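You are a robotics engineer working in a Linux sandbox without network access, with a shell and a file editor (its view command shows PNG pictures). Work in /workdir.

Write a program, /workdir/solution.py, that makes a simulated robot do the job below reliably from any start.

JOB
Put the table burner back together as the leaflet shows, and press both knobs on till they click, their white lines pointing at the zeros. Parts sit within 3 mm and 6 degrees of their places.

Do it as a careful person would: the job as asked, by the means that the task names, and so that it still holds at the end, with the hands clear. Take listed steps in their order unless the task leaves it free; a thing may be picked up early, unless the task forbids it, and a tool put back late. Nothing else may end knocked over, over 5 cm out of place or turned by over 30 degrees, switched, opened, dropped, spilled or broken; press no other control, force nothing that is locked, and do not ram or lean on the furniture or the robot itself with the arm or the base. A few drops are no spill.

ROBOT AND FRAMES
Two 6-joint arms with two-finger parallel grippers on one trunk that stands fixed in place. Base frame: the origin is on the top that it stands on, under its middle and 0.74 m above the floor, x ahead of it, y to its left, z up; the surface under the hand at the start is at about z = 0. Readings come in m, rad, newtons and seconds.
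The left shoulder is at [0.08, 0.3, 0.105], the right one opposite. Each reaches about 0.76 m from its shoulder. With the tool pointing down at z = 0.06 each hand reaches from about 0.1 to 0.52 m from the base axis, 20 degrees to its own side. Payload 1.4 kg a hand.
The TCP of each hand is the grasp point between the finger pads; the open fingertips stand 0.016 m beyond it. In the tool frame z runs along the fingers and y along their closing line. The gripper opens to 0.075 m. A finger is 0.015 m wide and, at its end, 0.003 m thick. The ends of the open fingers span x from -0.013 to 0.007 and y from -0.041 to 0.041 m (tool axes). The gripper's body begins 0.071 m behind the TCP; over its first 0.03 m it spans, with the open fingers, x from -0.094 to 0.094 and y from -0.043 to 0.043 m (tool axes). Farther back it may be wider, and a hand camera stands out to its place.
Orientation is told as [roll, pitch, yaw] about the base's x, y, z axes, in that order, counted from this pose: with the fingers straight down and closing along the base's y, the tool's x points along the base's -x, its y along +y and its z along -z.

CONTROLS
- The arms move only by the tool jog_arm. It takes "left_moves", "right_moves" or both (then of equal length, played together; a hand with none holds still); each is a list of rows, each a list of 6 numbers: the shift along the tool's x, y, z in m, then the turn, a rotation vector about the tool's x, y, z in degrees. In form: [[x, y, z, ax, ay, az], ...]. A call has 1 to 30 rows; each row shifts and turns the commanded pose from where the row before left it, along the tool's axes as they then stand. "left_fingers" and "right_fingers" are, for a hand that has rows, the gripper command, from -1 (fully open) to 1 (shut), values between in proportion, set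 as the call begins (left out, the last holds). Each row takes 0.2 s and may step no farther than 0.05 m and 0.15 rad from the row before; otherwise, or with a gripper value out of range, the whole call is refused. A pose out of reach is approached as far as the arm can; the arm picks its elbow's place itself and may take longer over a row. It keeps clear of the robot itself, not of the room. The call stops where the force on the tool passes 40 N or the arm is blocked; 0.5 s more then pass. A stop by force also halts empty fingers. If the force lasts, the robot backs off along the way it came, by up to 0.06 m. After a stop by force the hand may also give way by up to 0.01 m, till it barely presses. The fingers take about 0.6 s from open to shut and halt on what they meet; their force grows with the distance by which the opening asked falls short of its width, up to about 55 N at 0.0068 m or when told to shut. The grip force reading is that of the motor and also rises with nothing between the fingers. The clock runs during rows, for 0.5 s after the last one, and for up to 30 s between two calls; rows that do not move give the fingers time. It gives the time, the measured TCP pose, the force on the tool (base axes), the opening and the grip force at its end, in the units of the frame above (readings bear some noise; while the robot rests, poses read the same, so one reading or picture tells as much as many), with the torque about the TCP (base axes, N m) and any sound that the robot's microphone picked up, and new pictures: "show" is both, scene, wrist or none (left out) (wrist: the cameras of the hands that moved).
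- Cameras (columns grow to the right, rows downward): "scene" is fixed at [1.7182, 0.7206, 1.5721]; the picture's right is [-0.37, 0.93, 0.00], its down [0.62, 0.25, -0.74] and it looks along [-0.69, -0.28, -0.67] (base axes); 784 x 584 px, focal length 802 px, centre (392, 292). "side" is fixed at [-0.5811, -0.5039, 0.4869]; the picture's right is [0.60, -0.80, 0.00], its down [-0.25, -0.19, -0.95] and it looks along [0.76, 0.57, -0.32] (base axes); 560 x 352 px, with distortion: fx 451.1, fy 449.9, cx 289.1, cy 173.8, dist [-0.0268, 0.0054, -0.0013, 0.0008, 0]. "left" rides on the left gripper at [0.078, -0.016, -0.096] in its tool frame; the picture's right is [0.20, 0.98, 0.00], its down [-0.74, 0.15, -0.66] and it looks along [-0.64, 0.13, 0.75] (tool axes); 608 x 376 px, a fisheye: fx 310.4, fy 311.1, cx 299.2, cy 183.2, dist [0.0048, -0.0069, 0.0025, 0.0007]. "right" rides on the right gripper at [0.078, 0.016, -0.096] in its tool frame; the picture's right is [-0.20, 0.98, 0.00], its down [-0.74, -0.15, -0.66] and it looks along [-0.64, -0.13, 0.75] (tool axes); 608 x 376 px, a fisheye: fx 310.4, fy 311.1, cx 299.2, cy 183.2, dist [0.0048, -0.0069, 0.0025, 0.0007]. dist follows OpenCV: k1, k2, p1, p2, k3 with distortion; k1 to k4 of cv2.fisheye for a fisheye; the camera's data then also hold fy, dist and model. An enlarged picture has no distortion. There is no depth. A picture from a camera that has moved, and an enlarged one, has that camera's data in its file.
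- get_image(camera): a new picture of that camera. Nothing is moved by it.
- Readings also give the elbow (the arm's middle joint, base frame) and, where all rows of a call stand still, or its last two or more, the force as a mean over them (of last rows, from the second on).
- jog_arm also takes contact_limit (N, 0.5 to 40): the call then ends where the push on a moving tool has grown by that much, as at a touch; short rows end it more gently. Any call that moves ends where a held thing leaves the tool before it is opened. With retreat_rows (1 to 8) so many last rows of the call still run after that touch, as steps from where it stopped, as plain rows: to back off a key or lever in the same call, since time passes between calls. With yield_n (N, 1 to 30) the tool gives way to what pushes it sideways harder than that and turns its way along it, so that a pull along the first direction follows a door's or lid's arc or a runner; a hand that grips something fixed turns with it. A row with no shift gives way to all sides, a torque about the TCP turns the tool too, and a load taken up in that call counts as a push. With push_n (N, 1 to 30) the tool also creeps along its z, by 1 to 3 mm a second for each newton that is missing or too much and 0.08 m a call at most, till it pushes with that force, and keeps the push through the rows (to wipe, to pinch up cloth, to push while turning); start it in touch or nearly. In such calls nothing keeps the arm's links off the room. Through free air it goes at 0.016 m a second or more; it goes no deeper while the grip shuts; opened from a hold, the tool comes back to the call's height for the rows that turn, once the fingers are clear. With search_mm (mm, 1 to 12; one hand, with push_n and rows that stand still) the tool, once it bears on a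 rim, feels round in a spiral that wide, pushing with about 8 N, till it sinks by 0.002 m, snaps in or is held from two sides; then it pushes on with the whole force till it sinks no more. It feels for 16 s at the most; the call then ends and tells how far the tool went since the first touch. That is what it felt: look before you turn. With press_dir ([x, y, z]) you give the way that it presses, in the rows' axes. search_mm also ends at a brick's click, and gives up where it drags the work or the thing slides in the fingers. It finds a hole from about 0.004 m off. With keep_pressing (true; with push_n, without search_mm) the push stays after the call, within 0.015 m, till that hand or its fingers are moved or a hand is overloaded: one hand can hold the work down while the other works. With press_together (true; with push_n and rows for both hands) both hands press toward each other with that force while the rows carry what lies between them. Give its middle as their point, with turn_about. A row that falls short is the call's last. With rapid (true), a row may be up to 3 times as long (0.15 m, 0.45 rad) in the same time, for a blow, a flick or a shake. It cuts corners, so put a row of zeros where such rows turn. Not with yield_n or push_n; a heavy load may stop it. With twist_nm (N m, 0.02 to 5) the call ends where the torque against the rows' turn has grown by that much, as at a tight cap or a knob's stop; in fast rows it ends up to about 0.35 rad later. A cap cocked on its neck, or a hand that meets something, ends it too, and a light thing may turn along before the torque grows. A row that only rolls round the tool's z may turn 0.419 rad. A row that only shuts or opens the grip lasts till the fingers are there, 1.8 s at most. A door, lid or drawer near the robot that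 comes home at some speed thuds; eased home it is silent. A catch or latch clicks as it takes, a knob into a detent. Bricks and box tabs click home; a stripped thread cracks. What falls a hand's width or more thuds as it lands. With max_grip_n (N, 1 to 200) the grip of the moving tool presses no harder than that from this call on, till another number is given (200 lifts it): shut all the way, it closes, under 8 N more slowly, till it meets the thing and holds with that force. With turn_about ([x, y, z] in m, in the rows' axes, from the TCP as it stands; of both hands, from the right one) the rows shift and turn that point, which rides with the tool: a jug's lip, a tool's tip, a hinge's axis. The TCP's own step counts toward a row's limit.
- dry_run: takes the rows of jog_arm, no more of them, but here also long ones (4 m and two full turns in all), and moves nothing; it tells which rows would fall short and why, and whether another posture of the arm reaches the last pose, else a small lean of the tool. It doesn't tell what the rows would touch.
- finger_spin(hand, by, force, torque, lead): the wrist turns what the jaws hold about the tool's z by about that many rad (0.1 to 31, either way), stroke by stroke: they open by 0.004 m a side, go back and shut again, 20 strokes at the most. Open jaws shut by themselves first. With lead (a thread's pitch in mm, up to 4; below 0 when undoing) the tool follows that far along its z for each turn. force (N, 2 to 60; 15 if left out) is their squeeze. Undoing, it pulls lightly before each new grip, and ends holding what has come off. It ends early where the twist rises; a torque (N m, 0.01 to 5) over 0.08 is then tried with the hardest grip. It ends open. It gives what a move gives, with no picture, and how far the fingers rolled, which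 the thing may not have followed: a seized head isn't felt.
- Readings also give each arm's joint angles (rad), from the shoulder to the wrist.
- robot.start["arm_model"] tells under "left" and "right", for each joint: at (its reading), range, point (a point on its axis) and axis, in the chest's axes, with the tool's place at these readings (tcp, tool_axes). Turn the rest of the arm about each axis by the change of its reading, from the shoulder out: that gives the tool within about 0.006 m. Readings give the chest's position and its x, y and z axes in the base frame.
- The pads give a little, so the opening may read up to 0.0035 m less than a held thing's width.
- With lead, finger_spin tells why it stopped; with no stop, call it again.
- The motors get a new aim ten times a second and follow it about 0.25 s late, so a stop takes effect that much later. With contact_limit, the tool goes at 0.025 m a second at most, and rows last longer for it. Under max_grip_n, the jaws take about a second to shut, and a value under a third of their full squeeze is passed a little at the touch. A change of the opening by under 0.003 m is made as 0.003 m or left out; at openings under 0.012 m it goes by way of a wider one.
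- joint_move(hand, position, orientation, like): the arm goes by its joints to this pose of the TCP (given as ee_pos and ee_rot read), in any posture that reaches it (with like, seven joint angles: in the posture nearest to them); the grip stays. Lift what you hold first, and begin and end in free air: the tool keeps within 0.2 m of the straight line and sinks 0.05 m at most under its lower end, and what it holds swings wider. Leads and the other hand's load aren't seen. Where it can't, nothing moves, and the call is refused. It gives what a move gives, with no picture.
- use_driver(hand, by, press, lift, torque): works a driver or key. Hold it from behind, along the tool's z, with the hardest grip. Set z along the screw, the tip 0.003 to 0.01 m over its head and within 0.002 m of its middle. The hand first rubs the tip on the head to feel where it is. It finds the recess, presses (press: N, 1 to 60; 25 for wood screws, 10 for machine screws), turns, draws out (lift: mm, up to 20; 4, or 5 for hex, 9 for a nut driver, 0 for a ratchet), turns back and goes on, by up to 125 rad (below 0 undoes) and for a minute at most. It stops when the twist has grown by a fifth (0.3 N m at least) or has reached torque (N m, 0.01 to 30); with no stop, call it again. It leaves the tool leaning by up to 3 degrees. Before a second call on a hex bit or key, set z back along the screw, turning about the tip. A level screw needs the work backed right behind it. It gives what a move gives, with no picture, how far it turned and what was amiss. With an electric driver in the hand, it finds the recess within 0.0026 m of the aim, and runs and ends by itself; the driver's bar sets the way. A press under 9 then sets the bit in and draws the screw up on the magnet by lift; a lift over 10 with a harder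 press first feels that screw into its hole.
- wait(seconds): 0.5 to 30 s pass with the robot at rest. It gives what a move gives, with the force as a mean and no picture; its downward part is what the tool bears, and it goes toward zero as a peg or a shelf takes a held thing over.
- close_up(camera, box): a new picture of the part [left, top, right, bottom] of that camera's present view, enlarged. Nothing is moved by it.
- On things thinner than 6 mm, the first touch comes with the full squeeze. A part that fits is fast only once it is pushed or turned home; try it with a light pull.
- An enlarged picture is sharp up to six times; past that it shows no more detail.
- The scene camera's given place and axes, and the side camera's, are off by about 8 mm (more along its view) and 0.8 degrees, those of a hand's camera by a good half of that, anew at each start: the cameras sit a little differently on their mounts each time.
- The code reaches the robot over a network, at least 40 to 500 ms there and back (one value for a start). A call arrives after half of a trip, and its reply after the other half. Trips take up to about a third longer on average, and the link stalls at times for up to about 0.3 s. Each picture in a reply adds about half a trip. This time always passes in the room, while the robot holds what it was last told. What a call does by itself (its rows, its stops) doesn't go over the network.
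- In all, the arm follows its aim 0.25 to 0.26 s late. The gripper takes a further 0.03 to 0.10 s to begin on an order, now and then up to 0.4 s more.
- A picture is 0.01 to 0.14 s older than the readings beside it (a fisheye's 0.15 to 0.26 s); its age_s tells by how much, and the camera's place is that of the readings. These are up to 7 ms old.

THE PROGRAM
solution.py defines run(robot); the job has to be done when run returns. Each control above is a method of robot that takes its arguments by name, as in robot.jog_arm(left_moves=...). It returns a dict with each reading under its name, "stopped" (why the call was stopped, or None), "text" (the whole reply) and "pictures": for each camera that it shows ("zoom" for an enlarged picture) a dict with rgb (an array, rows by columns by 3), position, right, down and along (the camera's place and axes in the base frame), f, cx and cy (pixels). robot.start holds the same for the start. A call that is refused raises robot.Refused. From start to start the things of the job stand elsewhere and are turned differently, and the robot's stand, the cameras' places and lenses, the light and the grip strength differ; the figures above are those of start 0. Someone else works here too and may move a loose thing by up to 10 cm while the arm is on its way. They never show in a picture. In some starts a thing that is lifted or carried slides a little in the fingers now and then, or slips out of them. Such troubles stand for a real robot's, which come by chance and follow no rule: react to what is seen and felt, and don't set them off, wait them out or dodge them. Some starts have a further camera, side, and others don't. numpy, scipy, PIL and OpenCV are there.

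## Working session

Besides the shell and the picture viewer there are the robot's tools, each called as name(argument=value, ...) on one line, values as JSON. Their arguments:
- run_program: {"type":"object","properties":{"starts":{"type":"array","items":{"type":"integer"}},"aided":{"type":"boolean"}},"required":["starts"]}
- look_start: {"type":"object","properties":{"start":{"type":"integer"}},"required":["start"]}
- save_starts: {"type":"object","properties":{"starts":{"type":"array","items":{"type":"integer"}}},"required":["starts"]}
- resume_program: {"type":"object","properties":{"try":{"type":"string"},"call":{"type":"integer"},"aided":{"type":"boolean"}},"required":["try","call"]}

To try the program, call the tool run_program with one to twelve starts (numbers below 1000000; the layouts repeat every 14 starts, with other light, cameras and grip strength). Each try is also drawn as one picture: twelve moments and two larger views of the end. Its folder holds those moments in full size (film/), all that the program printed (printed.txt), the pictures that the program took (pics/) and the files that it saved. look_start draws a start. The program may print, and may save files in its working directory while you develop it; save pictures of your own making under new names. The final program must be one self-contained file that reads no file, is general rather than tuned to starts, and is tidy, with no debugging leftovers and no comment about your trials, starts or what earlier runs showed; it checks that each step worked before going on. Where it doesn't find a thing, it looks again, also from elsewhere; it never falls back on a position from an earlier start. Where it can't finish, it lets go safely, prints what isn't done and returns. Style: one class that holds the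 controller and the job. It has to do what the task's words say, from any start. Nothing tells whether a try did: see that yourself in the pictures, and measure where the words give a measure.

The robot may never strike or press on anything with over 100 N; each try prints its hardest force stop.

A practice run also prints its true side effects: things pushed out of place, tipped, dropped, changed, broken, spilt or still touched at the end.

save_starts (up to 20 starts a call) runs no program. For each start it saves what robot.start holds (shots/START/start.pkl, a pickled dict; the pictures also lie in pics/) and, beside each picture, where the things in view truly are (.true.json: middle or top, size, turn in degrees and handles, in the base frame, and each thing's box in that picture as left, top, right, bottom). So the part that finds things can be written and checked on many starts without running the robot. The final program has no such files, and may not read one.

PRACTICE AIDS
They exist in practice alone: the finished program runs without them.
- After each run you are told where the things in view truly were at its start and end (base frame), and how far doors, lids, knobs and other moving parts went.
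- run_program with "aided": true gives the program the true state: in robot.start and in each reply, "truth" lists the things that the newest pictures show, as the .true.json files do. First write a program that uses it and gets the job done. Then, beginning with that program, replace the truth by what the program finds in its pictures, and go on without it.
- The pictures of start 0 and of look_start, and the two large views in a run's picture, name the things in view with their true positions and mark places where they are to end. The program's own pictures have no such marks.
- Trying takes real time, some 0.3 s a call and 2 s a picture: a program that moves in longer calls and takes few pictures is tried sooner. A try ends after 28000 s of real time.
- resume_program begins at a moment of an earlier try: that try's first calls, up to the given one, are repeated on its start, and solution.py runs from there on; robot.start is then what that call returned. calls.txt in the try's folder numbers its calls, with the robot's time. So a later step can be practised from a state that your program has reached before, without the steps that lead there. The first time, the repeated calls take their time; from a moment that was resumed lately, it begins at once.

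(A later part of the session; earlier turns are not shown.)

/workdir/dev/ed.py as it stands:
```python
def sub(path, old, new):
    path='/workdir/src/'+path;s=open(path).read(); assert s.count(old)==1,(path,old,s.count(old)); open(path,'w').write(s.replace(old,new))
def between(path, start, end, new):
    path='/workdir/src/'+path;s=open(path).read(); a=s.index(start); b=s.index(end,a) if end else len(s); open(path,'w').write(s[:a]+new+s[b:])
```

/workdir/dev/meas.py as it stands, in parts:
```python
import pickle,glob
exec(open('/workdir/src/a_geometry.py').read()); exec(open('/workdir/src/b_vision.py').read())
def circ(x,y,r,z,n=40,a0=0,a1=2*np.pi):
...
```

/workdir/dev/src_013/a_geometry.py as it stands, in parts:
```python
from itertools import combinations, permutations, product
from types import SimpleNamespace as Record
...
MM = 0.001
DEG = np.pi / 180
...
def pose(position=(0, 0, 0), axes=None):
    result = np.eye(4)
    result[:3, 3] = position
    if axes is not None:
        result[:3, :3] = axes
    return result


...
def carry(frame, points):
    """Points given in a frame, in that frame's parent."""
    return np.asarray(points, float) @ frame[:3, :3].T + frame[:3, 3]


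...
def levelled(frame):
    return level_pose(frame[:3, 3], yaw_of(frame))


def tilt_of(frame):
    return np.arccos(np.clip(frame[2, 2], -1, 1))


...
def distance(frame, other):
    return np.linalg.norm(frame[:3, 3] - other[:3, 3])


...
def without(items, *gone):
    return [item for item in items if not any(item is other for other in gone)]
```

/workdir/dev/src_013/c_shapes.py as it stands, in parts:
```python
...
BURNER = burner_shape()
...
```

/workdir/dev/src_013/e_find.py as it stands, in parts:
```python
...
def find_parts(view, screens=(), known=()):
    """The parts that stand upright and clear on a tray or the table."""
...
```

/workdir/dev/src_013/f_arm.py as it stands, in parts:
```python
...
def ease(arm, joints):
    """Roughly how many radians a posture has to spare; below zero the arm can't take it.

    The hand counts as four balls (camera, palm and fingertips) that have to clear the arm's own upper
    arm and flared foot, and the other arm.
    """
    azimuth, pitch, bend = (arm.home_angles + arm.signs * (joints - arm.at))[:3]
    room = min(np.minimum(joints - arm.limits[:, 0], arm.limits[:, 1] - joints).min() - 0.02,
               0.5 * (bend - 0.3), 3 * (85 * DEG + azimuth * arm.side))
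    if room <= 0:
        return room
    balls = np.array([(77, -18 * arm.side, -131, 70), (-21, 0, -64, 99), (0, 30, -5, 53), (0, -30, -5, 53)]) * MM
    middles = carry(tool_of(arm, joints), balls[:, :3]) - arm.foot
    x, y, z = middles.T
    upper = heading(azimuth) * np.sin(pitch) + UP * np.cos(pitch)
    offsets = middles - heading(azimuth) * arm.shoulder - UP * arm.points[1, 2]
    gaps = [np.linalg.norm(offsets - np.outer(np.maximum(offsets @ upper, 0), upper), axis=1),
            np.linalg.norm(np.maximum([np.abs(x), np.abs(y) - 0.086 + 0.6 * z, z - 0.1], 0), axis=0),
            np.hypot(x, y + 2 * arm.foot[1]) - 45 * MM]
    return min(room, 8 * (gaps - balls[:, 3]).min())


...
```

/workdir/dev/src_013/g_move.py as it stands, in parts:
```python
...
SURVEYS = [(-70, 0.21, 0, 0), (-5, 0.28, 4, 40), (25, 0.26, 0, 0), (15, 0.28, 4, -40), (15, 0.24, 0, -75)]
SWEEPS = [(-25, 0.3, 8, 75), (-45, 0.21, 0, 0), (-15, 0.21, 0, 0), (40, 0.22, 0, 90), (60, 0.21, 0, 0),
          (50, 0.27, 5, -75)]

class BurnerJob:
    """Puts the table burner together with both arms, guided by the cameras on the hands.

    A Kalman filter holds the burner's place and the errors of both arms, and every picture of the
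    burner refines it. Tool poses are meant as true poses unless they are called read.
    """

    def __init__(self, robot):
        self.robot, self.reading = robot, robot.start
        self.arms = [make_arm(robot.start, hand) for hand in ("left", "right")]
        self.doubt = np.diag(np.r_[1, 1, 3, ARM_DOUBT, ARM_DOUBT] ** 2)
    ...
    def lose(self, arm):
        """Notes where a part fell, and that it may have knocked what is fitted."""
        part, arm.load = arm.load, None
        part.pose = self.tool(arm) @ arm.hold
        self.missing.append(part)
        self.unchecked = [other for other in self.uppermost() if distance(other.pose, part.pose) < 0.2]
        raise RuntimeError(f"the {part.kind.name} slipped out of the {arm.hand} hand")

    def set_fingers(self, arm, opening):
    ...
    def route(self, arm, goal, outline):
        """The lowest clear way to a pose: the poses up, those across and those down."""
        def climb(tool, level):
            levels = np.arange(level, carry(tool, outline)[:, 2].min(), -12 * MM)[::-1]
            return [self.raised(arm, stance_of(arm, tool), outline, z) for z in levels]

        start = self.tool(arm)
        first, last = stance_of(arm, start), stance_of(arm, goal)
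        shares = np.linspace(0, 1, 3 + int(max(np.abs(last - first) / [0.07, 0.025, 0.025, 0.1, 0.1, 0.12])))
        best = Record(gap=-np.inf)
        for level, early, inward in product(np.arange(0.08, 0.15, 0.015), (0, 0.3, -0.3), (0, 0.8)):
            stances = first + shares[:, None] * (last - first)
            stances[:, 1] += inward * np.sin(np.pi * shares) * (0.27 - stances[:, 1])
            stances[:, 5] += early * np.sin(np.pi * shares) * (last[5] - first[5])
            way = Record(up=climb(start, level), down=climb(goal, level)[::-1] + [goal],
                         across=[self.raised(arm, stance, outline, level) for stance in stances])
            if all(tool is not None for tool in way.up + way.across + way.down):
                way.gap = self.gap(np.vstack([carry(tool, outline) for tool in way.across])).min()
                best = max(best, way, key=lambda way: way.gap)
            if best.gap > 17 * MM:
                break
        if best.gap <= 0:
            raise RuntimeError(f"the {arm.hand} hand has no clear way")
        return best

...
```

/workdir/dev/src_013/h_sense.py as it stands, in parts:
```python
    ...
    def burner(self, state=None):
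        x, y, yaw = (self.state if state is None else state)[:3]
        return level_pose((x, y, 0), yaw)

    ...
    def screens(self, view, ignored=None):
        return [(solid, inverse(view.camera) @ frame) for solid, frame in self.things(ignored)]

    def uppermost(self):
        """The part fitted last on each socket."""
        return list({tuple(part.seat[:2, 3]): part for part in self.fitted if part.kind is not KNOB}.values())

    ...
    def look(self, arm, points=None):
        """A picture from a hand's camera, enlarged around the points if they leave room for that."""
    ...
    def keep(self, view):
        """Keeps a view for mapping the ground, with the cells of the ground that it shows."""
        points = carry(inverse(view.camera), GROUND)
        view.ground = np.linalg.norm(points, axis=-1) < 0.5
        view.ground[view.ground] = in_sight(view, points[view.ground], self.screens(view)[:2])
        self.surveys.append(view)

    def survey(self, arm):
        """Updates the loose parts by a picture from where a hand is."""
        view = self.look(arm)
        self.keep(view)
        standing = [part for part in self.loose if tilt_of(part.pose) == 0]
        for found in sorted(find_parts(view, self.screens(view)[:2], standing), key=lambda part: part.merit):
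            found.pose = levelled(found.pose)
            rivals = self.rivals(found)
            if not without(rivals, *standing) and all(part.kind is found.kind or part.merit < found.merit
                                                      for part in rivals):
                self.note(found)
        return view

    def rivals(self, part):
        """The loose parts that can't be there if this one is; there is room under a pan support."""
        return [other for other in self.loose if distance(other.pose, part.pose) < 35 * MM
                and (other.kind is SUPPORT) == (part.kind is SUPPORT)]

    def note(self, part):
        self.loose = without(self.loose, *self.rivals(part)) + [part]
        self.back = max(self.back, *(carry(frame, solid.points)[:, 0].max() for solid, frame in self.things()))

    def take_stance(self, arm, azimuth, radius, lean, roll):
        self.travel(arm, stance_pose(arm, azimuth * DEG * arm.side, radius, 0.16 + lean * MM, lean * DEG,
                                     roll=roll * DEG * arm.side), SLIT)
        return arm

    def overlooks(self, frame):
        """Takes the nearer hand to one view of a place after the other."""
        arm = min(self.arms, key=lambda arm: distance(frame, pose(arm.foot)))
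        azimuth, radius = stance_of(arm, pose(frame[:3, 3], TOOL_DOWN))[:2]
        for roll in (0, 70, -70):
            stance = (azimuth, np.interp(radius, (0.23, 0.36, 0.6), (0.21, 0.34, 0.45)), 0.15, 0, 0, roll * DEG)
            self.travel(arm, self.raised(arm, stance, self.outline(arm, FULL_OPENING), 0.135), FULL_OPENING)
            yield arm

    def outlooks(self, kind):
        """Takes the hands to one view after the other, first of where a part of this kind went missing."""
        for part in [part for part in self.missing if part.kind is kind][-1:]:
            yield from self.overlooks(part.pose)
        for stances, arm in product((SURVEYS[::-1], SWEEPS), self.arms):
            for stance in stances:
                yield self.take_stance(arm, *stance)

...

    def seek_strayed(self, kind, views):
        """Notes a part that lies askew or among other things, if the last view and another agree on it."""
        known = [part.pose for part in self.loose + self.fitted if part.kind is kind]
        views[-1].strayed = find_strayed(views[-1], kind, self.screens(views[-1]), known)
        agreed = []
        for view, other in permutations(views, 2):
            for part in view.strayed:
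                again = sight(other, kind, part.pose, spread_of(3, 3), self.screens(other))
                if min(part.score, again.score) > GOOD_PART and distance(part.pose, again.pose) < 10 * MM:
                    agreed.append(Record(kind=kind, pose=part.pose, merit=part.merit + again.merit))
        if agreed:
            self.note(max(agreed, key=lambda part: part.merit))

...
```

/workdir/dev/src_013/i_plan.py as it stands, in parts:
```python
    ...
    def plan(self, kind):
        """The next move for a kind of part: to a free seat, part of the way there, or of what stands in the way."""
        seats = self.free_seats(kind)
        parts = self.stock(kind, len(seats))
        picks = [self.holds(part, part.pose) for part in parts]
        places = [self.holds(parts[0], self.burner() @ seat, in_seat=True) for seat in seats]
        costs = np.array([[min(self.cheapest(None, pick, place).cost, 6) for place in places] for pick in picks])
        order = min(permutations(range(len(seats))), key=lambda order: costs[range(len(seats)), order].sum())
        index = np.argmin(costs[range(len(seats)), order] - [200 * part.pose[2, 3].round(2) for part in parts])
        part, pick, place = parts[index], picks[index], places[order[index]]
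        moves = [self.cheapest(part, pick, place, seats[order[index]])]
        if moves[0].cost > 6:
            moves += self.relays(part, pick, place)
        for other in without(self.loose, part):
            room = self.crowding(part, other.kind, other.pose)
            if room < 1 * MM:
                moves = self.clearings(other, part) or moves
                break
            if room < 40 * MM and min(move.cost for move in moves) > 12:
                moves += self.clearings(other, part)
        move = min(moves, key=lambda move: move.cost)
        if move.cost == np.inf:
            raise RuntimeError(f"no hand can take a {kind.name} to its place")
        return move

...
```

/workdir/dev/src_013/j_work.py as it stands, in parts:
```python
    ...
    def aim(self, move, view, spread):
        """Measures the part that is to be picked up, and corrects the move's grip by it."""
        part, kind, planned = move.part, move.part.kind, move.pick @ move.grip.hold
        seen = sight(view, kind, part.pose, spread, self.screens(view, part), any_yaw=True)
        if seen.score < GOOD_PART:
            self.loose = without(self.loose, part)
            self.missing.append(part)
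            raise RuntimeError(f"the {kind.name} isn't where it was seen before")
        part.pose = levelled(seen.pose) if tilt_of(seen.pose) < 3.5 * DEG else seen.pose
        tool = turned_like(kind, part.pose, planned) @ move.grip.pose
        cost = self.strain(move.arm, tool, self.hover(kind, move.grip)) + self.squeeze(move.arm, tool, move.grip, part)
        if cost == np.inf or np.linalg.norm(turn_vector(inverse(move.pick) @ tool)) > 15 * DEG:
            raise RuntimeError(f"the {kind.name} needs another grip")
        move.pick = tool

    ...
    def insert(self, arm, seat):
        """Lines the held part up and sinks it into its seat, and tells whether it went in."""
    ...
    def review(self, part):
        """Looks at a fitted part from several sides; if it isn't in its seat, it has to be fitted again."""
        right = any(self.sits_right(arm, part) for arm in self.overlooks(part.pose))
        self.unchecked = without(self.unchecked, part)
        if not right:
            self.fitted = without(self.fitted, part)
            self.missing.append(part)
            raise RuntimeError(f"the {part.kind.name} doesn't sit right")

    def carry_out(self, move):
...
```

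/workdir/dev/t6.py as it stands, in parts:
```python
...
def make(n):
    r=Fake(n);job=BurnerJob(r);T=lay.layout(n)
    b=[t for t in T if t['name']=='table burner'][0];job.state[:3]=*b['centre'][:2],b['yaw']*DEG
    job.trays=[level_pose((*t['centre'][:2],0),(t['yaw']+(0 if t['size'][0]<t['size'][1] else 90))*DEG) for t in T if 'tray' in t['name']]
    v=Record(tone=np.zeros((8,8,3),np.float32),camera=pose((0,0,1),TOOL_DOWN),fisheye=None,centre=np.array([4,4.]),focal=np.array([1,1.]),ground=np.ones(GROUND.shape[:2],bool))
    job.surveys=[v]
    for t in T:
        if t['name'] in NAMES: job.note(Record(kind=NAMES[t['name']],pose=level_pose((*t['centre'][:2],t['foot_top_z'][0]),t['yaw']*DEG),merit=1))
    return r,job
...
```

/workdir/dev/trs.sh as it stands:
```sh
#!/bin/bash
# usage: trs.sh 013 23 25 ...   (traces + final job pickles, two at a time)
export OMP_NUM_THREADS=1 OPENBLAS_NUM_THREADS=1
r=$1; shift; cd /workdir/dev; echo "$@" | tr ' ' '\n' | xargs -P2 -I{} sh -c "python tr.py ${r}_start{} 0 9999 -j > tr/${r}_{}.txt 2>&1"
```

```bash
cd /workdir/dev && cat > e1.py <<'EOF'
from ed import *
sub('a_geometry.py','from itertools import','from contextlib import suppress\nfrom itertools import')
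between('g_move.py','SWEEPS = [','\n\nclass BurnerJob','''SWEEPS = [(-70, 0.2, 0, 45), (-60, 0.3, 8, -75), (-40, 0.3, 8, -75), (30, 0.3, 8, 75), (70, 0.2, 0, 45),
          (80, 0.3, 8, 75)]
''')
sub('g_move.py','''        for level, early, inward in product(np.arange(0.08, 0.15, 0.015), (0, 0.3, -0.3), (0, 0.8)):
            stances = first + shares[:, None] * (last - first)
            stances[:, 1] += inward * np.sin(np.pi * shares) * (0.27 - stances[:, 1])
''','''        detours = ((0, 0), (0, 0.8), (0.25, 0.8))
        for level, early, detour in product(np.arange(0.08, 0.15, 0.015), (0, 0.3, -0.3), detours):
            stances = first + shares[:, None] * (last - first)
            stances[:, :2] += np.outer(np.sin(np.pi * shares), detour) * ((0, 0.27) - stances[:, :2])
''')
sub('f_arm.py','3 * (85 * DEG + azimuth * arm.side))','85 * DEG + azimuth * arm.side)')
between('h_sense.py','    def survey(self, arm):','    def rivals','''    def survey(self, arm):
        """Updates the loose parts by a picture; a part counts as sure once it has been seen from two places."""
        view = self.look(arm)
        self.keep(view)
        standing = [part for part in self.loose if tilt_of(part.pose) == 0]
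        for found in sorted(find_parts(view, self.screens(view)[:2], standing), key=lambda part: part.merit):
            found.pose, found.eye = levelled(found.pose), view.camera
            rivals = self.rivals(found)
            twins = [part for part in rivals if part.kind is found.kind]
            found.sure = any(part.sure or (distance(part.eye, found.eye) > 50 * MM
                                           and distance(part.pose, found.pose) < 15 * MM) for part in twins)
            if not without(rivals, *standing) and all(part.merit < found.merit for part in without(rivals, *twins)):
                self.note(found)
        return view

''')
between('h_sense.py','    def note(self, part):','    def take_stance','''    def nearer_arm(self, frame):
        return min(self.arms, key=lambda arm: distance(frame, pose(arm.foot)))

    def note(self, part):
        """Enters a part within reach as loose; the leaflet has to stand behind the burner and every sure part."""
        if distance(part.pose, pose(self.nearer_arm(part.pose).foot)) > 0.62:
            return
        self.loose = without(self.loose, *self.rivals(part)) + [part]
        if part.sure:
            points = np.vstack([carry(part.pose, part.kind.hull), carry(self.burner(), BURNER.points)])
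            self.back = max(self.back, points[:, 0].max())

    def miss(self, part, reason):
        """Gives up what is known of a part, so that it will be looked for."""
        self.loose, self.fitted = without(self.loose, part), without(self.fitted, part)
        self.missing.append(part)
        raise RuntimeError(f"the {part.kind.name} {reason}")

''')
sub('h_sense.py','''        arm = min(self.arms, key=lambda arm: distance(frame, pose(arm.foot)))
        azimuth''','''        arm = self.nearer_arm(frame)
        azimuth''')
between('h_sense.py','    def outlooks(self, kind):','    def seek_strayed','''    def outlooks(self, kind, lost):
        """Takes the hands to one view after the other, first of where a part of this kind was glimpsed or lost."""
        for stances, arm in product((SURVEYS, SWEEPS) if lost else (SWEEPS, SURVEYS), self.arms):
            for stance in stances:
                for part in [part for part in self.loose if part.kind is kind and not part.sure] + lost:
                    with suppress(RuntimeError):
                        yield from self.overlooks(part.pose)
                    self.loose = without(self.loose, part)
                lost = []
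                with suppress(RuntimeError):
                    yield self.take_stance(arm, *stance)

    def stock(self, kind, count):
        """That many loose parts of a kind, searched for if they aren't known."""
        def known():
            return sorted((part for part in self.loose if part.kind is kind and part.sure),
                          key=lambda part: -part.merit)

        lost = [part for part in self.missing if part.kind is kind][-1:]
        outlooks, views = self.outlooks(kind, lost), []
        while len(known()) < count:
            arm = next(outlooks, None)
            if arm is None:
                self.missing.insert(0, Record(kind=kind, pose=self.burner()))
                raise RuntimeError(f"a {kind.name} wasn't found")
            views.append(self.survey(arm))
            if lost and len(known()) < count:
                self.seek_strayed(kind, views[-3:])
        return known()[:count]

''')
sub('h_sense.py','merit=part.merit + again.merit))','merit=part.merit + again.merit, sure=True))')
sub('g_move.py','''        self.missing.append(part)
        self.unchecked = [other for other in self.uppermost() if distance(other.pose, part.pose) < 0.2]
        raise RuntimeError(f"the {part.kind.name} slipped out of the {arm.hand} hand")
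''','''        self.unchecked = [other for other in self.uppermost() if distance(other.pose, part.pose) < 0.2]
        self.miss(part, f"slipped out of the {arm.hand} hand")
''')
sub('j_work.py','''            self.loose = without(self.loose, part)
            self.missing.append(part)
            raise RuntimeError(f"the {kind.name} isn't where it was seen before")
''','''            self.miss(part, "isn't where it was seen before")
''')
sub('j_work.py','''            self.fitted = without(self.fitted, part)
            self.missing.append(part)
            raise RuntimeError(f"the {part.kind.name} doesn't sit right")
''','''            self.miss(part, "doesn't sit right")
''')
sub('i_plan.py','''            raise RuntimeError(f"no hand can take a {kind.name} to its place")
''','''            self.miss(part, "can't be taken to its place")
''')
EOF
PYTHONPATH=. python e1.py && sed -i 's/merit=1))/merit=1,sure=True))/' t6.py && grep -n "merit=" t11.py t12.py t7.py t10.py t13.py; cd .. && ./build.sh dev/w_log.py dev/w_run.py && cd dev && export OMP_NUM_THREADS=1 OPENBLAS_NUM_THREADS=1 && (python t6.py 0 1 2 3 4 5 6 > o1.txt & python t6.py 7 8 9 10 11 12 13 > o2.txt; wait; cat o1.txt o2.txt)
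```

```text
0 drriL9:0.7 drriR9:0.8 laboL0:0.9 smboR12:1.7 lacrL26:4.4 smcrL0:1.0 lacaL0:0.9 smcaR12:1.8 pasuL6:1.0 pasuR0:1.3 knR6:1.1 knL0:1.2 rows 993 9s
1 drriL9:0.7 drriR9:0.8 laboL0:1.3 smboR0:1.1 lacrR11:2.2 smcrL0:0.9 lacaL0:1.4 smcaR0:1.0 pasuR6:1.1 pasuL6:1.3 knL0:0.9 knR14:13.5w>(108,-120,0) knL17:3.7 rows 1241 12s
2 drriR9:0.7 drriL9:0.8 laboL0:1.4 smboR0:1.2 lacrR12:1.5 smcrL0:0.8 lacaL12:1.6 smcaR0:1.2 pasuL6:0.9 pasuR0:1.1 knL0:1.3 knR22:4.7 rows 1099 9s
3 drriL9:0.7 drriR9:0.8 laboL0:1.5 smboR12:2.0 lacrR0:3.4>(203,-59,0) lacrL0:1.7 smcrL0:0.8 lacaL12:1.6 smcaR11:2.4 pasuL6:1.6 pasuR12:2.1 knL0:1.0 knL26:5.8 rows 1120 13s
4 drriR9:0.7 drriL9:0.8 laboL0:1.2 smboR0:1.1 lacrR0:1.2 smcrL0:0.8 lacaL0:1.3 smcaR0:0.9 pasuL6:1.0 pasuR6:1.3 knL0:1.3 knR11:4.1w rows 1147 10s
5 drriL9:0.7 drriR9:0.7 laboL0:1.2 smboR0:1.1 lacrR22:3.7 smcrL0:1.2 lacaL0:1.2 smcaR0:1.0 pasuR0:0.9 pasuL0:1.1 knR0:0.9 knL0:1.2 rows 1036 10s
6 drriL9:0.7 drriR9:0.8 laboL0:1.0 smboR11:2.3 lacrR0:0.9 smcrL0:0.9 lacaL0:0.9 smcaR11:2.0 pasuL6:1.0 pasuR6:1.0 knR6:1.7 knL11:3.7w rows 1143 10s
7 drriR9:0.7 drriL9:0.7 laboL12:1.8 smboR0:1.0 lacrR0:1.3 smcrL11:2.1 lacaL11:1.8 smcaR0:0.9 pasuR6:1.0 pasuL0:2.1 knR11:2.7 knL0:2.8w rows 1087 10s
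8 drriL9:0.8 drriR9:0.8 laboL0:1.2 smboR0:1.1 lacrR11:2.1 smcrL0:0.9 lacaL0:1.1 smcaR0:1.0 pasuR6:1.0 pasuL6:1.2 knL0:1.2 knR12:1.7 rows 1123 9s
9 drriL9:0.8 drriR9:0.8 laboL0:3.0>(143,95,0) laboR0:1.0 smboR0:1.1 lacrR0:0.9 smcrL0:1.2 lacaR22:3.9 smcaR0:0.9 pasuR6:1.3 pasuL6:1.3 knR0:1.7 knL0:3.9>(204,59,0) knR6:1.7 rows 1263 14s
10 drriL9:0.7 drriR9:0.7 laboL0:1.0 smboR0:1.6 lacrR0:3.0>(143,-48,0) lacrL0:1.1 smcrL0:1.2 lacaL0:0.9 smcaR12:1.5 pasuL6:1.2 pasuR6:1.5 knL0:0.9 knR0:3.6 rows 1185 14s
11 drriL9:0.7 drriR9:0.8 laboL0:1.2 smboR0:1.1 lacrR11:1.9 smcrL0:0.9 lacaL0:1.1 smcaR0:0.9 pasuR6:1.0 pasuL0:1.0 knL0:0.9 knR22:8.1>(107,-132,0) knL0:1.7 rows 1246 13s
12 drriR9:0.7 drriL9:0.8 laboL0:1.1 smboR0:1.2 lacrR12:1.6 smcrL0:0.8 lacaL0:1.1 smcaR0:1.2 pasuR0:1.1 pasuL6:1.2 knL0:1.5 knR0:2.6>(191,-60,0) knL0:1.0 rows 1164 13s
13 drriR9:0.7 drriL9:0.8 laboL0:1.3 smboR0:1.0 lacrR12:1.5 smcrL0:0.8 lacaL12:1.6 smcaR0:1.0 pasuR0:1.0 pasuL6:1.4 knR17:2.9 knL6:3.1w rows 1085 10s
```

run_program(starts=[9,23,37,29,38,39,31,40,34,35], aided=true)

```text
start 9: the program ran to its end; ended at 828 s after 492 calls; force stops 0; side effects: none; picture: runs/014_start9/film.png
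truly, at the start (base frame, m): table burner middle [0.26, -0.15, 0.033], turned 81.0 degrees; drip ring middle [0.316, 0.303, 0.011], turned -99.0 degrees; large burner body middle [0.485, 0.147, 0.022], turned -99.0 degrees; large flame crown middle [0.4, -0.42, 0.012], turned -90.0 degrees; large burner cap middle [0.319, 0.174, 0.011], turned -99.0 degrees; pan support middle [0.47, 0.273, 0.031], turned -99.0 degrees; drip ring middle [0.293, -0.547, 0.011], turned -90.0 degrees; small burner body middle [0.485, -0.42, 0.022], turned -90.0 degrees; small flame crown middle [0.401, 0.161, 0.012], turned -99.0 degrees; small burner cap middle [0.317, -0.42, 0.011], turned -90.0 degrees; pan support middle [0.45, -0.542, 0.031], turned -90.0 degrees; gas knob middle [0.257, 0.208, 0.016], turned -64.0 degrees; gas knob middle [0.059, -0.459, 0.012], turned 36.0 degrees; left burner tray middle [0.389, 0.239, 0.007], turned -99.0 degrees; right burner tray middle [0.375, -0.495, 0.007], turned -90.0 degrees; burner leaflet middle [0.645, -0.15, 0.133], turned -90.0 degrees
truly, at the end (base frame, m): table burner middle [0.26, -0.15, 0.033], turned 81.0 degrees; drip ring middle [0.244, -0.068, 0.057], turned -110.0 degrees; large burner body middle [0.22, -0.223, 0.052], turned 165.0 degrees; large flame crown middle [0.22, -0.223, 0.073], turned -145.0 degrees; large burner cap middle [0.219, -0.223, 0.082], turned -169.0 degrees; pan support middle [0.245, -0.068, 0.071], turned 171.0 degrees; drip ring middle [0.219, -0.223, 0.057], turned -84.0 degrees; small burner body middle [0.245, -0.068, 0.052], turned 126.0 degrees; small flame crown middle [0.245, -0.068, 0.073], turned -124.0 degrees; small burner cap middle [0.245, -0.069, 0.082], turned 156.0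 degrees; pan support middle [0.22, -0.223, 0.071], turned -9.0 degrees; gas knob middle [0.351, -0.086, 0.065], turned 81.0 degrees; gas knob middle [0.327, -0.24, 0.065], turned 81.0 degrees; right burner tray middle [0.375, -0.495, 0.007], turned -90.0 degrees; left burner tray middle [0.389, 0.239, 0.007], turned -99.0 degrees; red staff t-shirt middle [0.188, -0.787, 0.044], its own corners (two of the hem, then the upper outer ends) [[0.179, -0.693, 0.005], [0.207, -0.797, 0.002], [0.058, -0.706, 0.012], [0.247, -0.717, 0.001]], the middle of its top edge [0.155, -0.898, 0.005], 12% lying open
182 Setback: the large burner body slipped out of the left hand.
492 The burner is put together.

start 23: the program ran to its end; ended at 771 s after 471 calls; force stops 0; side effects: none; picture: runs/014_start23/film.png
truly, at the start (base frame, m): table burner middle [0.26, -0.15, 0.033], turned 81.0 degrees; drip ring middle [0.316, 0.303, 0.011], turned -99.0 degrees; large burner body middle [0.485, 0.147, 0.022], turned -99.0 degrees; large flame crown middle [0.4, -0.42, 0.012], turned -90.0 degrees; large burner cap middle [0.319, 0.174, 0.011], turned -99.0 degrees; pan support middle [0.47, 0.273, 0.031], turned -99.0 degrees; drip ring middle [0.293, -0.547, 0.011], turned -90.0 degrees; small burner body middle [0.485, -0.42, 0.022], turned -90.0 degrees; small flame crown middle [0.401, 0.161, 0.012], turned -99.0 degrees; small burner cap middle [0.317, -0.42, 0.011], turned -90.0 degrees; pan support middle [0.45, -0.542, 0.031], turned -90.0 degrees; gas knob middle [0.257, 0.208, 0.016], turned -64.0 degrees; gas knob middle [0.059, -0.459, 0.012], turned 36.0 degrees; left burner tray middle [0.389, 0.239, 0.007], turned -99.0 degrees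; right burner tray middle [0.375, -0.495, 0.007], turned -90.0 degrees; burner leaflet middle [0.645, -0.15, 0.133], turned -90.0 degrees
truly, at the end (base frame, m): table burner middle [0.26, -0.15, 0.033], turned 81.0 degrees; drip ring middle [0.244, -0.069, 0.057], turned -112.0 degrees; large burner body middle [0.22, -0.223, 0.052], turned -171.0 degrees; large flame crown middle [0.22, -0.223, 0.073], turned -145.0 degrees; large burner cap middle [0.22, -0.222, 0.082], turned -169.0 degrees; pan support middle [0.246, -0.069, 0.071], turned 171.0 degrees; drip ring middle [0.222, -0.222, 0.057], turned -69.0 degrees; small burner body middle [0.245, -0.068, 0.052], turned 125.0 degrees; small flame crown middle [0.244, -0.069, 0.073], turned 11.0 degrees; small burner cap middle [0.244, -0.068, 0.082], turned 156.0 degrees; pan support middle [0.219, -0.222, 0.071], turned -9.0 degrees; gas knob middle [0.351, -0.086, 0.065], turned 81.0 degrees; gas knob middle [0.327, -0.24, 0.065], turned 81.0 degrees; right burner tray middle [0.375, -0.495, 0.007], turned -90.0 degrees; left burner tray middle [0.389, 0.239, 0.007], turned -99.0 degrees; red staff t-shirt middle [0.188, -0.787, 0.044], its own corners (two of the hem, then the upper outer ends) [[0.179, -0.693, 0.005], [0.207, -0.797, 0.002], [0.058, -0.706, 0.012], [0.247, -0.717, 0.001]], the middle of its top edge [0.155, -0.898, 0.005], 12% lying open
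471 The burner is put together.

start 37: the program ran to its end; ended at 1052 s after 523 calls; force stops 0; side effects: none; picture: runs/014_start37/film.png
truly, at the start (base frame, m): table burner middle [0.26, -0.15, 0.033], turned 81.0 degrees; drip ring middle [0.316, 0.303, 0.011], turned -99.0 degrees; large burner body middle [0.485, 0.147, 0.022], turned -99.0 degrees; large flame crown middle [0.4, -0.42, 0.012], turned -90.0 degrees; large burner cap middle [0.319, 0.174, 0.011], turned -99.0 degrees; pan support middle [0.47, 0.273, 0.031], turned -99.0 degrees; drip ring middle [0.293, -0.547, 0.011], turned -90.0 degrees; small burner body middle [0.485, -0.42, 0.022], turned -90.0 degrees; small flame crown middle [0.401, 0.161, 0.012], turned -99.0 degrees; small burner cap middle [0.317, -0.42, 0.011], turned -90.0 degrees; pan support middle [0.45, -0.542, 0.031], turned -90.0 degrees; gas knob middle [0.257, 0.208, 0.016], turned -64.0 degrees; gas knob middle [0.059, -0.459, 0.012], turned 36.0 degrees; left burner tray middle [0.389, 0.239, 0.007], turned -99.0 degrees; right burner tray middle [0.375, -0.495, 0.007], turned -90.0 degrees; burner leaflet middle [0.645, -0.15, 0.133], turned -90.0 degrees
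truly, at the end (base frame, m): table burner middle [0.26, -0.15, 0.033], turned 81.0 degrees; drip ring middle [0.244, -0.069, 0.057], turned -110.0 degrees; large burner body middle [0.22, -0.223, 0.052], turned 177.0 degrees; large flame crown middle [0.22, -0.223, 0.073], turned -145.0 degrees; large burner cap middle [0.219, -0.223, 0.082], turned -169.0 degrees; pan support middle [0.245, -0.069, 0.071], turned 171.0 degrees; drip ring middle [0.219, -0.222, 0.057], turned -66.0 degrees; small burner body middle [0.245, -0.069, 0.052], turned 125.0 degrees; small flame crown middle [0.245, -0.069, 0.073], turned 57.0 degrees; small burner cap middle [0.245, -0.069, 0.082], turned 156.0 degrees; pan support middle [0.22, -0.223, 0.071], turned -9.0 degrees; gas knob middle [0.351, -0.086, 0.065], turned 82.0 degrees; gas knob middle [0.327, -0.24, 0.065], turned 81.0 degrees; right burner tray middle [0.375, -0.495, 0.007], turned -90.0 degrees; left burner tray middle [0.389, 0.239, 0.007], turned -99.0 degrees; red staff t-shirt middle [0.188, -0.787, 0.044], its own corners (two of the hem, then the upper outer ends) [[0.179, -0.693, 0.005], [0.207, -0.797, 0.002], [0.058, -0.706, 0.012], [0.247, -0.717, 0.001]], the middle of its top edge [0.155, -0.898, 0.005], 12% lying open
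523 The burner is put together.

start 29: the program ran to its end; ended at 755 s after 413 calls; force stops 0; side effects: none; picture: runs/014_start29/film.png
truly, at the start (base frame, m): table burner middle [0.309, 0.059, 0.033], turned -165.0 degrees; drip ring middle [0.269, 0.406, 0.011], turned -88.0 degrees; large burner body middle [0.466, 0.287, 0.022], turned -88.0 degrees; large flame crown middle [0.41, -0.247, 0.012], turned -86.0 degrees; large burner cap middle [0.298, 0.28, 0.011], turned -88.0 degrees; pan support middle [0.426, 0.408, 0.031], turned -88.0 degrees; drip ring middle [0.313, -0.382, 0.011], turned -86.0 degrees; small burner body middle [0.494, -0.24, 0.022], turned -86.0 degrees; small flame crown middle [0.381, 0.284, 0.012], turned -88.0 degrees; small burner cap middle [0.327, -0.253, 0.011], turned -86.0 degrees; pan support middle [0.469, -0.365, 0.031], turned -86.0 degrees; gas knob middle [0.231, 0.3, 0.016], turned -53.0 degrees; right burner tray middle [0.391, -0.324, 0.007], turned -86.0 degrees; left burner tray middle [0.353, 0.357, 0.007], turned -88.0 degrees; burner leaflet middle [0.645, 0.05, 0.133], turned -90.0 degrees; red staff t-shirt middle [0.188, -0.587, 0.044], its own corners (two of the hem, then the upper outer ends) [[0.179, -0.493, 0.005], [0.207, -0.597, 0.002], [0.058, -0.506, 0.012], [0.247, -0.517, 0.001]], the middle of its top edge [0.155, -0.698, 0.005], 12% lying open
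truly, at the end (base frame, m): table burner middle [0.309, 0.059, 0.033], turned -165.0 degrees; drip ring middle [0.391, 0.052, 0.057], turned 137.0 degrees; large burner body middle [0.391, 0.052, 0.052], turned -74.0 degrees; large flame crown middle [0.392, 0.051, 0.073], turned -27.0 degrees; large burner cap middle [0.391, 0.052, 0.082], turned -44.0 degrees; pan support middle [0.392, 0.052, 0.071], turned -165.0 degrees; drip ring middle [0.24, 0.013, 0.057], turned -61.0 degrees; small burner body middle [0.24, 0.013, 0.052], turned 138.0 degrees; small flame crown middle [0.241, 0.012, 0.073], turned 16.0 degrees; small burner cap middle [0.24, 0.013, 0.082], turned 153.0 degrees; pan support middle [0.241, 0.012, 0.071], turned 15.0 degrees; gas knob middle [0.213, 0.117, 0.065], turned -165.0 degrees; gas knob middle [0.364, 0.157, 0.065], turned -165.0 degrees; red staff t-shirt middle [0.188, -0.587, 0.044], its own corners (two of the hem, then the upper outer ends) [[0.179, -0.493, 0.005], [0.207, -0.597, 0.002], [0.058, -0.506, 0.012], [0.247, -0.517, 0.001]], the middle of its top edge [0.155, -0.698, 0.005], 12% lying open; left burner tray middle [0.353, 0.357, 0.007], turned -88.0 degrees; right burner tray middle [0.391, -0.324, 0.007], turned -86.0 degrees
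413 The burner is put together.

start 38: the program ran to its end; ended at 861 s after 476 calls; force stops 0; side effects: none; picture: runs/014_start38/film.png
truly, at the start (base frame, m): table burner middle [0.338, 0.1, 0.033], turned -103.0 degrees; drip ring middle [0.274, 0.549, 0.011], turned -100.0 degrees; large burner body middle [0.44, 0.39, 0.022], turned -100.0 degrees; large flame crown middle [0.4, -0.17, 0.012], turned -90.0 degrees; large burner cap middle [0.275, 0.42, 0.011], turned -100.0 degrees; pan support middle [0.428, 0.516, 0.031], turned -100.0 degrees; drip ring middle [0.293, -0.297, 0.011], turned -90.0 degrees; small burner body middle [0.485, -0.17, 0.022], turned -90.0 degrees; small flame crown middle [0.357, 0.405, 0.012], turned -100.0 degrees; small burner cap middle [0.317, -0.17, 0.011], turned -90.0 degrees; pan support middle [0.45, -0.292, 0.031], turned -90.0 degrees; gas knob middle [0.213, 0.455, 0.016], turned -65.0 degrees; gas knob middle [0.168, -0.204, 0.012], turned -9.0 degrees; right burner tray middle [0.375, -0.245, 0.007], turned -90.0 degrees; left burner tray middle [0.345, 0.484, 0.007], turned -100.0 degrees; burner leaflet middle [0.645, 0.1, 0.133], turned -90.0 degrees
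truly, at the end (base frame, m): table burner middle [0.338, 0.1, 0.033], turned -103.0 degrees; drip ring middle [0.383, 0.17, 0.057], turned 166.0 degrees; large burner body middle [0.383, 0.17, 0.052], turned 35.0 degrees; large flame crown middle [0.383, 0.17, 0.073], turned -87.0 degrees; large burner cap middle [0.382, 0.169, 0.082], turned -114.0 degrees; pan support middle [0.382, 0.17, 0.071], turned 166.0 degrees; drip ring middle [0.346, 0.017, 0.057], turned 47.0 degrees; small burner body middle [0.347, 0.018, 0.052], turned -103.0 degrees; small flame crown middle [0.347, 0.018, 0.073], turned 36.0 degrees; small burner cap middle [0.346, 0.017, 0.082], turned -13.0 degrees; pan support middle [0.347, 0.018, 0.071], turned -13.0 degrees; gas knob middle [0.278, 0.195, 0.065], turned -103.0 degrees; gas knob middle [0.242, 0.043, 0.065], turned -103.0 degrees; red staff t-shirt middle [0.188, -0.537, 0.044], its own corners (two of the hem, then the upper outer ends) [[0.179, -0.443, 0.005], [0.207, -0.547, 0.002], [0.058, -0.456, 0.012], [0.247, -0.467, 0.001]], the middle of its top edge [0.155, -0.648, 0.005], 12% lying open; left burner tray middle [0.345, 0.484, 0.007], turned -100.0 degrees; right burner tray middle [0.375, -0.245, 0.007], turned -90.0 degrees
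412 Setback: the knob needs another grip.
423 Setback: the fingers met something over the knob.
476 The burner is put together.

start 39: the program ran to its end; ended at 710 s after 422 calls; force stops 0; side effects: none; picture: runs/014_start39/film.png
truly, at the start (base frame, m): table burner middle [0.276, 0.045, 0.033], turned -150.0 degrees; drip ring middle [0.276, 0.429, 0.011], turned -88.0 degrees; large burner body middle [0.473, 0.31, 0.022], turned -88.0 degrees; large flame crown middle [0.4, -0.22, 0.012], turned -90.0 degrees; large burner cap middle [0.305, 0.303, 0.011], turned -88.0 degrees; pan support middle [0.433, 0.43, 0.031], turned -88.0 degrees; drip ring middle [0.293, -0.347, 0.011], turned -90.0 degrees; small burner body middle [0.485, -0.22, 0.022], turned -90.0 degrees; small flame crown middle [0.388, 0.306, 0.012], turned -88.0 degrees; small burner cap middle [0.317, -0.22, 0.011], turned -90.0 degrees; pan support middle [0.45, -0.342, 0.031], turned -90.0 degrees; gas knob middle [0.237, 0.324, 0.016], turned -53.0 degrees; right burner tray middle [0.375, -0.295, 0.007], turned -90.0 degrees; left burner tray middle [0.36, 0.38, 0.007], turned -88.0 degrees; burner leaflet middle [0.645, 0.05, 0.133], turned -90.0 degrees; red staff t-shirt middle [0.188, -0.587, 0.044], its own corners (two of the hem, then the upper outer ends) [[0.179, -0.493, 0.005], [0.207, -0.597, 0.002], [0.058, -0.506, 0.012], [0.247, -0.517, 0.001]], the middle of its top edge [0.155, -0.698, 0.005], 12% lying open
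truly, at the end (base frame, m): table burner middle [0.276, 0.045, 0.033], turned -150.0 degrees; drip ring middle [0.357, 0.06, 0.057], turned 133.0 degrees; large burner body middle [0.357, 0.059, 0.052], turned -119.0 degrees; large flame crown middle [0.357, 0.059, 0.073], turned -31.0 degrees; large burner cap middle [0.357, 0.059, 0.082], turned 62.0 degrees; pan support middle [0.359, 0.059, 0.071], turned -150.0 degrees; drip ring middle [0.223, -0.018, 0.057], turned 75.0 degrees; small burner body middle [0.222, -0.018, 0.052], turned -106.0 degrees; small flame crown middle [0.222, -0.018, 0.073], turned -135.0 degrees; small burner cap middle [0.222, -0.019, 0.082], turned -61.0 degrees; pan support middle [0.222, -0.017, 0.071], turned 30.0 degrees; gas knob middle [0.168, 0.076, 0.065], turned -150.0 degrees; gas knob middle [0.304, 0.153, 0.065], turned -150.0 degrees; red staff t-shirt middle [0.188, -0.587, 0.044], its own corners (two of the hem, then the upper outer ends) [[0.179, -0.493, 0.005], [0.207, -0.597, 0.002], [0.058, -0.506, 0.012], [0.247, -0.517, 0.001]], the middle of its top edge [0.155, -0.698, 0.005], 12% lying open; left burner tray middle [0.36, 0.38, 0.007], turned -88.0 degrees; right burner tray middle [0.375, -0.295, 0.007], turned -90.0 degrees
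422 The burner is put together.

start 31: the program ran to its end; ended at 847 s after 512 calls; force stops 0; side effects: none; picture: runs/014_start31/film.png
truly, at the start (base frame, m): table burner middle [0.363, 0.137, 0.033], turned -179.0 degrees; drip ring middle [0.269, 0.478, 0.011], turned -86.0 degrees; large burner body middle [0.469, 0.364, 0.022], turned -86.0 degrees; large flame crown middle [0.39, -0.195, 0.012], turned -92.0 degrees; large burner cap middle [0.301, 0.353, 0.011], turned -86.0 degrees; pan support middle [0.426, 0.484, 0.031], turned -86.0 degrees; drip ring middle [0.279, -0.319, 0.011], turned -92.0 degrees; small burner body middle [0.475, -0.198, 0.022], turned -92.0 degrees; small flame crown middle [0.384, 0.359, 0.012], turned -86.0 degrees; small burner cap middle [0.307, -0.193, 0.011], turned -92.0 degrees; pan support middle [0.437, -0.319, 0.031], turned -92.0 degrees; gas knob middle [0.233, 0.371, 0.016], turned -51.0 degrees; gas knob middle [0.248, -0.206, 0.016], turned -116.0 degrees; right burner tray middle [0.363, -0.27, 0.007], turned -92.0 degrees; left burner tray middle [0.354, 0.432, 0.007], turned -86.0 degrees; burner leaflet middle [0.645, 0.1, 0.133], turned -90.0 degrees
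truly, at the end (base frame, m): table burner middle [0.363, 0.137, 0.033], turned -179.0 degrees; drip ring middle [0.442, 0.112, 0.057], turned -179.0 degrees; large burner body middle [0.442, 0.109, 0.052], turned 80.0 degrees; large flame crown middle [0.441, 0.109, 0.073], turned 0.0 degrees; large burner cap middle [0.441, 0.109, 0.082], turned 64.0 degrees; pan support middle [0.442, 0.111, 0.071], turned -179.0 degrees; drip ring middle [0.285, 0.108, 0.057], turned 60.0 degrees; small burner body middle [0.286, 0.108, 0.052], turned -60.0 degrees; small flame crown middle [0.286, 0.109, 0.073], turned -130.0 degrees; small burner cap middle [0.286, 0.109, 0.082], turned 120.0 degrees; pan support middle [0.285, 0.107, 0.071], turned 1.0 degrees; gas knob middle [0.284, 0.216, 0.065], turned -180.0 degrees; gas knob middle [0.44, 0.218, 0.065], turned -179.0 degrees; red staff t-shirt middle [0.188, -0.536, 0.043], its own corners (two of the hem, then the upper outer ends) [[0.178, -0.442, 0.005], [0.207, -0.548, 0.002], [0.057, -0.458, 0.012], [0.247, -0.467, 0.001]], the middle of its top edge [0.155, -0.648, 0.005], 12% lying open; left burner tray middle [0.354, 0.432, 0.007], turned -86.0 degrees; right burner tray middle [0.363, -0.27, 0.007], turned -92.0 degrees
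512 The burner is put together.

start 40: the program ran to its end; ended at 743 s after 429 calls; force stops 0; side effects: none; picture: runs/014_start40/film.png
truly, at the start (base frame, m): table burner middle [0.268, 0.093, 0.033], turned 167.0 degrees; drip ring middle [0.256, 0.481, 0.011], turned -91.0 degrees; large burner body middle [0.446, 0.351, 0.022], turned -91.0 degrees; large flame crown middle [0.382, -0.234, 0.012], turned -86.0 degrees; large burner cap middle [0.278, 0.354, 0.011], turned -91.0 degrees; pan support middle [0.412, 0.474, 0.031], turned -91.0 degrees; drip ring middle [0.284, -0.368, 0.011], turned -86.0 degrees; small burner body middle [0.467, -0.228, 0.022], turned -86.0 degrees; small flame crown middle [0.361, 0.353, 0.012], turned -91.0 degrees; small burner cap middle [0.299, -0.239, 0.011], turned -86.0 degrees; pan support middle [0.44, -0.352, 0.031], turned -86.0 degrees; gas knob middle [0.211, 0.378, 0.016], turned -56.0 degrees; gas knob middle [0.234, -0.267, 0.016], turned -121.0 degrees; right burner tray middle [0.362, -0.31, 0.007], turned -86.0 degrees; left burner tray middle [0.337, 0.428, 0.007], turned -91.0 degrees; burner leaflet middle [0.637, 0.068, 0.133], turned -87.0 degrees
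truly, at the end (base frame, m): table burner middle [0.268, 0.093, 0.033], turned 167.0 degrees; drip ring middle [0.339, 0.047, 0.057], turned 167.0 degrees; large burner body middle [0.338, 0.049, 0.052], turned -180.0 degrees; large flame crown middle [0.337, 0.048, 0.073], turned -114.0 degrees; large burner cap middle [0.337, 0.048, 0.082], turned 17.0 degrees; pan support middle [0.339, 0.048, 0.071], turned 167.0 degrees; drip ring middle [0.185, 0.084, 0.057], turned -55.0 degrees; small burner body middle [0.186, 0.083, 0.052], turned 126.0 degrees; small flame crown middle [0.185, 0.083, 0.073], turned -149.0 degrees; small burner cap middle [0.185, 0.083, 0.082], turned -114.0 degrees; pan support middle [0.186, 0.083, 0.071], turned -13.0 degrees; gas knob middle [0.21, 0.188, 0.065], turned 167.0 degrees; gas knob middle [0.362, 0.153, 0.065], turned 167.0 degrees; left burner tray middle [0.337, 0.428, 0.007], turned -91.0 degrees; red staff t-shirt middle [0.188, -0.587, 0.044], its own corners (two of the hem, then the upper outer ends) [[0.179, -0.493, 0.005], [0.207, -0.597, 0.002], [0.058, -0.506, 0.012], [0.247, -0.517, 0.001]], the middle of its top edge [0.155, -0.698, 0.005], 12% lying open; right burner tray middle [0.362, -0.31, 0.007], turned -86.0 degrees
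350 Setback: the knob needs another grip.
429 The burner is put together.

start 34: the program ran to its end; ended at 963 s after 521 calls; force stops 0; side effects: none; picture: runs/014_start34/film.png
truly, at the start (base frame, m): table burner middle [0.288, 0.021, 0.033], turned 21.0 degrees; drip ring middle [0.269, 0.41, 0.011], turned -87.0 degrees; large burner body middle [0.467, 0.293, 0.022], turned -87.0 degrees; large flame crown middle [0.401, -0.256, 0.012], turned -95.0 degrees; large burner cap middle [0.299, 0.285, 0.011], turned -87.0 degrees; pan support middle [0.427, 0.413, 0.031], turned -87.0 degrees; drip ring middle [0.283, -0.372, 0.011], turned -95.0 degrees; small burner body middle [0.486, -0.264, 0.022], turned -95.0 degrees; small flame crown middle [0.382, 0.289, 0.012], turned -87.0 degrees; small burner cap middle [0.319, -0.248, 0.011], turned -95.0 degrees; pan support middle [0.44, -0.382, 0.031], turned -95.0 degrees; gas knob middle [0.231, 0.304, 0.016], turned -52.0 degrees; gas knob middle [0.239, -0.251, 0.016], turned -126.0 degrees; right burner tray middle [0.369, -0.328, 0.007], turned -95.0 degrees; left burner tray middle [0.354, 0.362, 0.007], turned -87.0 degrees; burner leaflet middle [0.645, 0.05, 0.133], turned -90.0 degrees
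truly, at the end (base frame, m): table burner middle [0.288, 0.021, 0.033], turned 21.0 degrees; drip ring middle [0.352, 0.076, 0.057], turned 129.0 degrees; large burner body middle [0.205, 0.02, 0.052], turned -127.0 degrees; large flame crown middle [0.204, 0.02, 0.073], turned 136.0 degrees; large burner cap middle [0.205, 0.02, 0.082], turned -171.0 degrees; pan support middle [0.351, 0.076, 0.071], turned -160.0 degrees; drip ring middle [0.205, 0.02, 0.057], turned -56.0 degrees; small burner body middle [0.351, 0.075, 0.052], turned -43.0 degrees; small flame crown middle [0.352, 0.076, 0.073], turned -142.0 degrees; small burner cap middle [0.351, 0.076, 0.082], turned -105.0 degrees; pan support middle [0.206, 0.019, 0.071], turned -69.0 degrees; gas knob middle [0.389, -0.026, 0.065], turned 20.0 degrees; gas knob middle [0.243, -0.081, 0.065], turned 21.0 degrees; red staff t-shirt middle [0.188, -0.587, 0.044], its own corners (two of the hem, then the upper outer ends) [[0.179, -0.493, 0.005], [0.207, -0.597, 0.002], [0.058, -0.506, 0.012], [0.247, -0.517, 0.001]], the middle of its top edge [0.155, -0.698, 0.005], 12% lying open; left burner tray middle [0.354, 0.362, 0.007], turned -87.0 degrees; right burner tray middle [0.37, -0.328, 0.007], turned -95.0 degrees
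407 Setback: the pan support slipped out of the right hand.
521 The burner is put together.

start 35: the program ran to its end; ended at 661 s after 403 calls; force stops 0; side effects: none; picture: runs/014_start35/film.png
truly, at the start (base frame, m): table burner middle [0.295, -0.06, 0.033], turned -140.0 degrees; drip ring middle [0.265, 0.409, 0.011], turned -102.0 degrees; large burner body middle [0.426, 0.245, 0.022], turned -102.0 degrees; large flame crown middle [0.4, -0.32, 0.012], turned -90.0 degrees; large burner cap middle [0.262, 0.28, 0.011], turned -102.0 degrees; pan support middle [0.417, 0.371, 0.031], turned -102.0 degrees; drip ring middle [0.293, -0.447, 0.011], turned -90.0 degrees; small burner body middle [0.485, -0.32, 0.022], turned -90.0 degrees; small flame crown middle [0.343, 0.262, 0.012], turned -102.0 degrees; small burner cap middle [0.317, -0.32, 0.011], turned -90.0 degrees; pan support middle [0.45, -0.442, 0.031], turned -90.0 degrees; gas knob middle [0.201, 0.316, 0.016], turned -67.0 degrees; gas knob middle [0.171, -0.373, 0.012], turned 41.0 degrees; left burner tray middle [0.334, 0.341, 0.007], turned -102.0 degrees; right burner tray middle [0.375, -0.395, 0.007], turned -90.0 degrees; burner leaflet middle [0.645, -0.05, 0.133], turned -90.0 degrees
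truly, at the end (base frame, m): table burner middle [0.295, -0.06, 0.033], turned -140.0 degrees; drip ring middle [0.374, -0.033, 0.057], turned 99.0 degrees; large burner body middle [0.373, -0.031, 0.052], turned 177.0 degrees; large flame crown middle [0.373, -0.031, 0.073], turned 115.0 degrees; large burner cap middle [0.373, -0.031, 0.082], turned -62.0 degrees; pan support middle [0.374, -0.032, 0.071], turned 130.0 degrees; drip ring middle [0.254, -0.133, 0.057], turned 10.0 degrees; small burner body middle [0.253, -0.132, 0.052], turned -20.0 degrees; small flame crown middle [0.252, -0.132, 0.073], turned 177.0 degrees; small burner cap middle [0.252, -0.132, 0.082], turned -20.0 degrees; pan support middle [0.252, -0.131, 0.071], turned 40.0 degrees; gas knob middle [0.304, 0.051, 0.065], turned -140.0 degrees; gas knob middle [0.184, -0.048, 0.065], turned -141.0 degrees; left burner tray middle [0.334, 0.341, 0.007], turned -102.0 degrees; right burner tray middle [0.375, -0.395, 0.007], turned -90.0 degrees; red staff t-shirt middle [0.188, -0.687, 0.044], its own corners (two of the hem, then the upper outer ends) [[0.179, -0.593, 0.005], [0.207, -0.697, 0.002], [0.058, -0.606, 0.012], [0.247, -0.617, 0.001]], the middle of its top edge [0.155, -0.798, 0.005], 12% lying open
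403 The burner is put together.
```

```bash
cd /workdir && cp -r src dev/src_014 && cd dev && timeout 570 ./trs.sh 014 38 37 31 40; grep -c . tr/014_*.txt; grep -h -i "leant\|meet\|block" tr/014_*.txt | cut -c1-260 | head
```

```text
tr/014_31.txt:505
tr/014_37.txt:518
tr/014_38.txt:498
tr/014_40.txt:449
411     jog 4  [161.4 -205.1 82.4] F [1.2, -0.2, -0.3] op 0.0267 0.0  ["right hand out of reach, approached as far as the arm can: row 1 (row 1: the arm would meet the robot's body; short by 0.008 m and 0.035 rad)"]
419     jog 2  [164.1 -202.1 54.3] F [-0.1, 0.6, 1.5] op 0.0486 0.0  ["right hand out of reach, approached as far as the arm can: row 1 (row 1: the arm would meet the robot's body; short by 0.004 m and 0.017 rad)"]
421     jog 1  [164.1 -202.1 54.2] F [0.9, 1.3, 0.9] op 0.0486 0.1  ["right hand out of reach, approached as far as the arm can: row 1 (row 1: the arm would meet the robot's body; short by 0.01 m and 0.017 rad)"]
422     jog 6 {'contact_limit': 9} [164.1 -202.2 54.2] F [-0.2, 0.5, 0.6] op 0.0486 0.1  ["right hand out of reach, approached as far as the arm can: row 1 (row 1: the arm would meet the robot's body; short by 0.004 m and 0.0 rad)"]
423     jog 1  [164.1 -202.2 54.2] F [-0.5, 1.6, 0.6] op 0.0486 0.1  ["right hand out of reach, approached as far as the arm can: row 1 (row 1: the arm would meet the robot's body; short by 0.004 m and 0.017 rad)"]
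```

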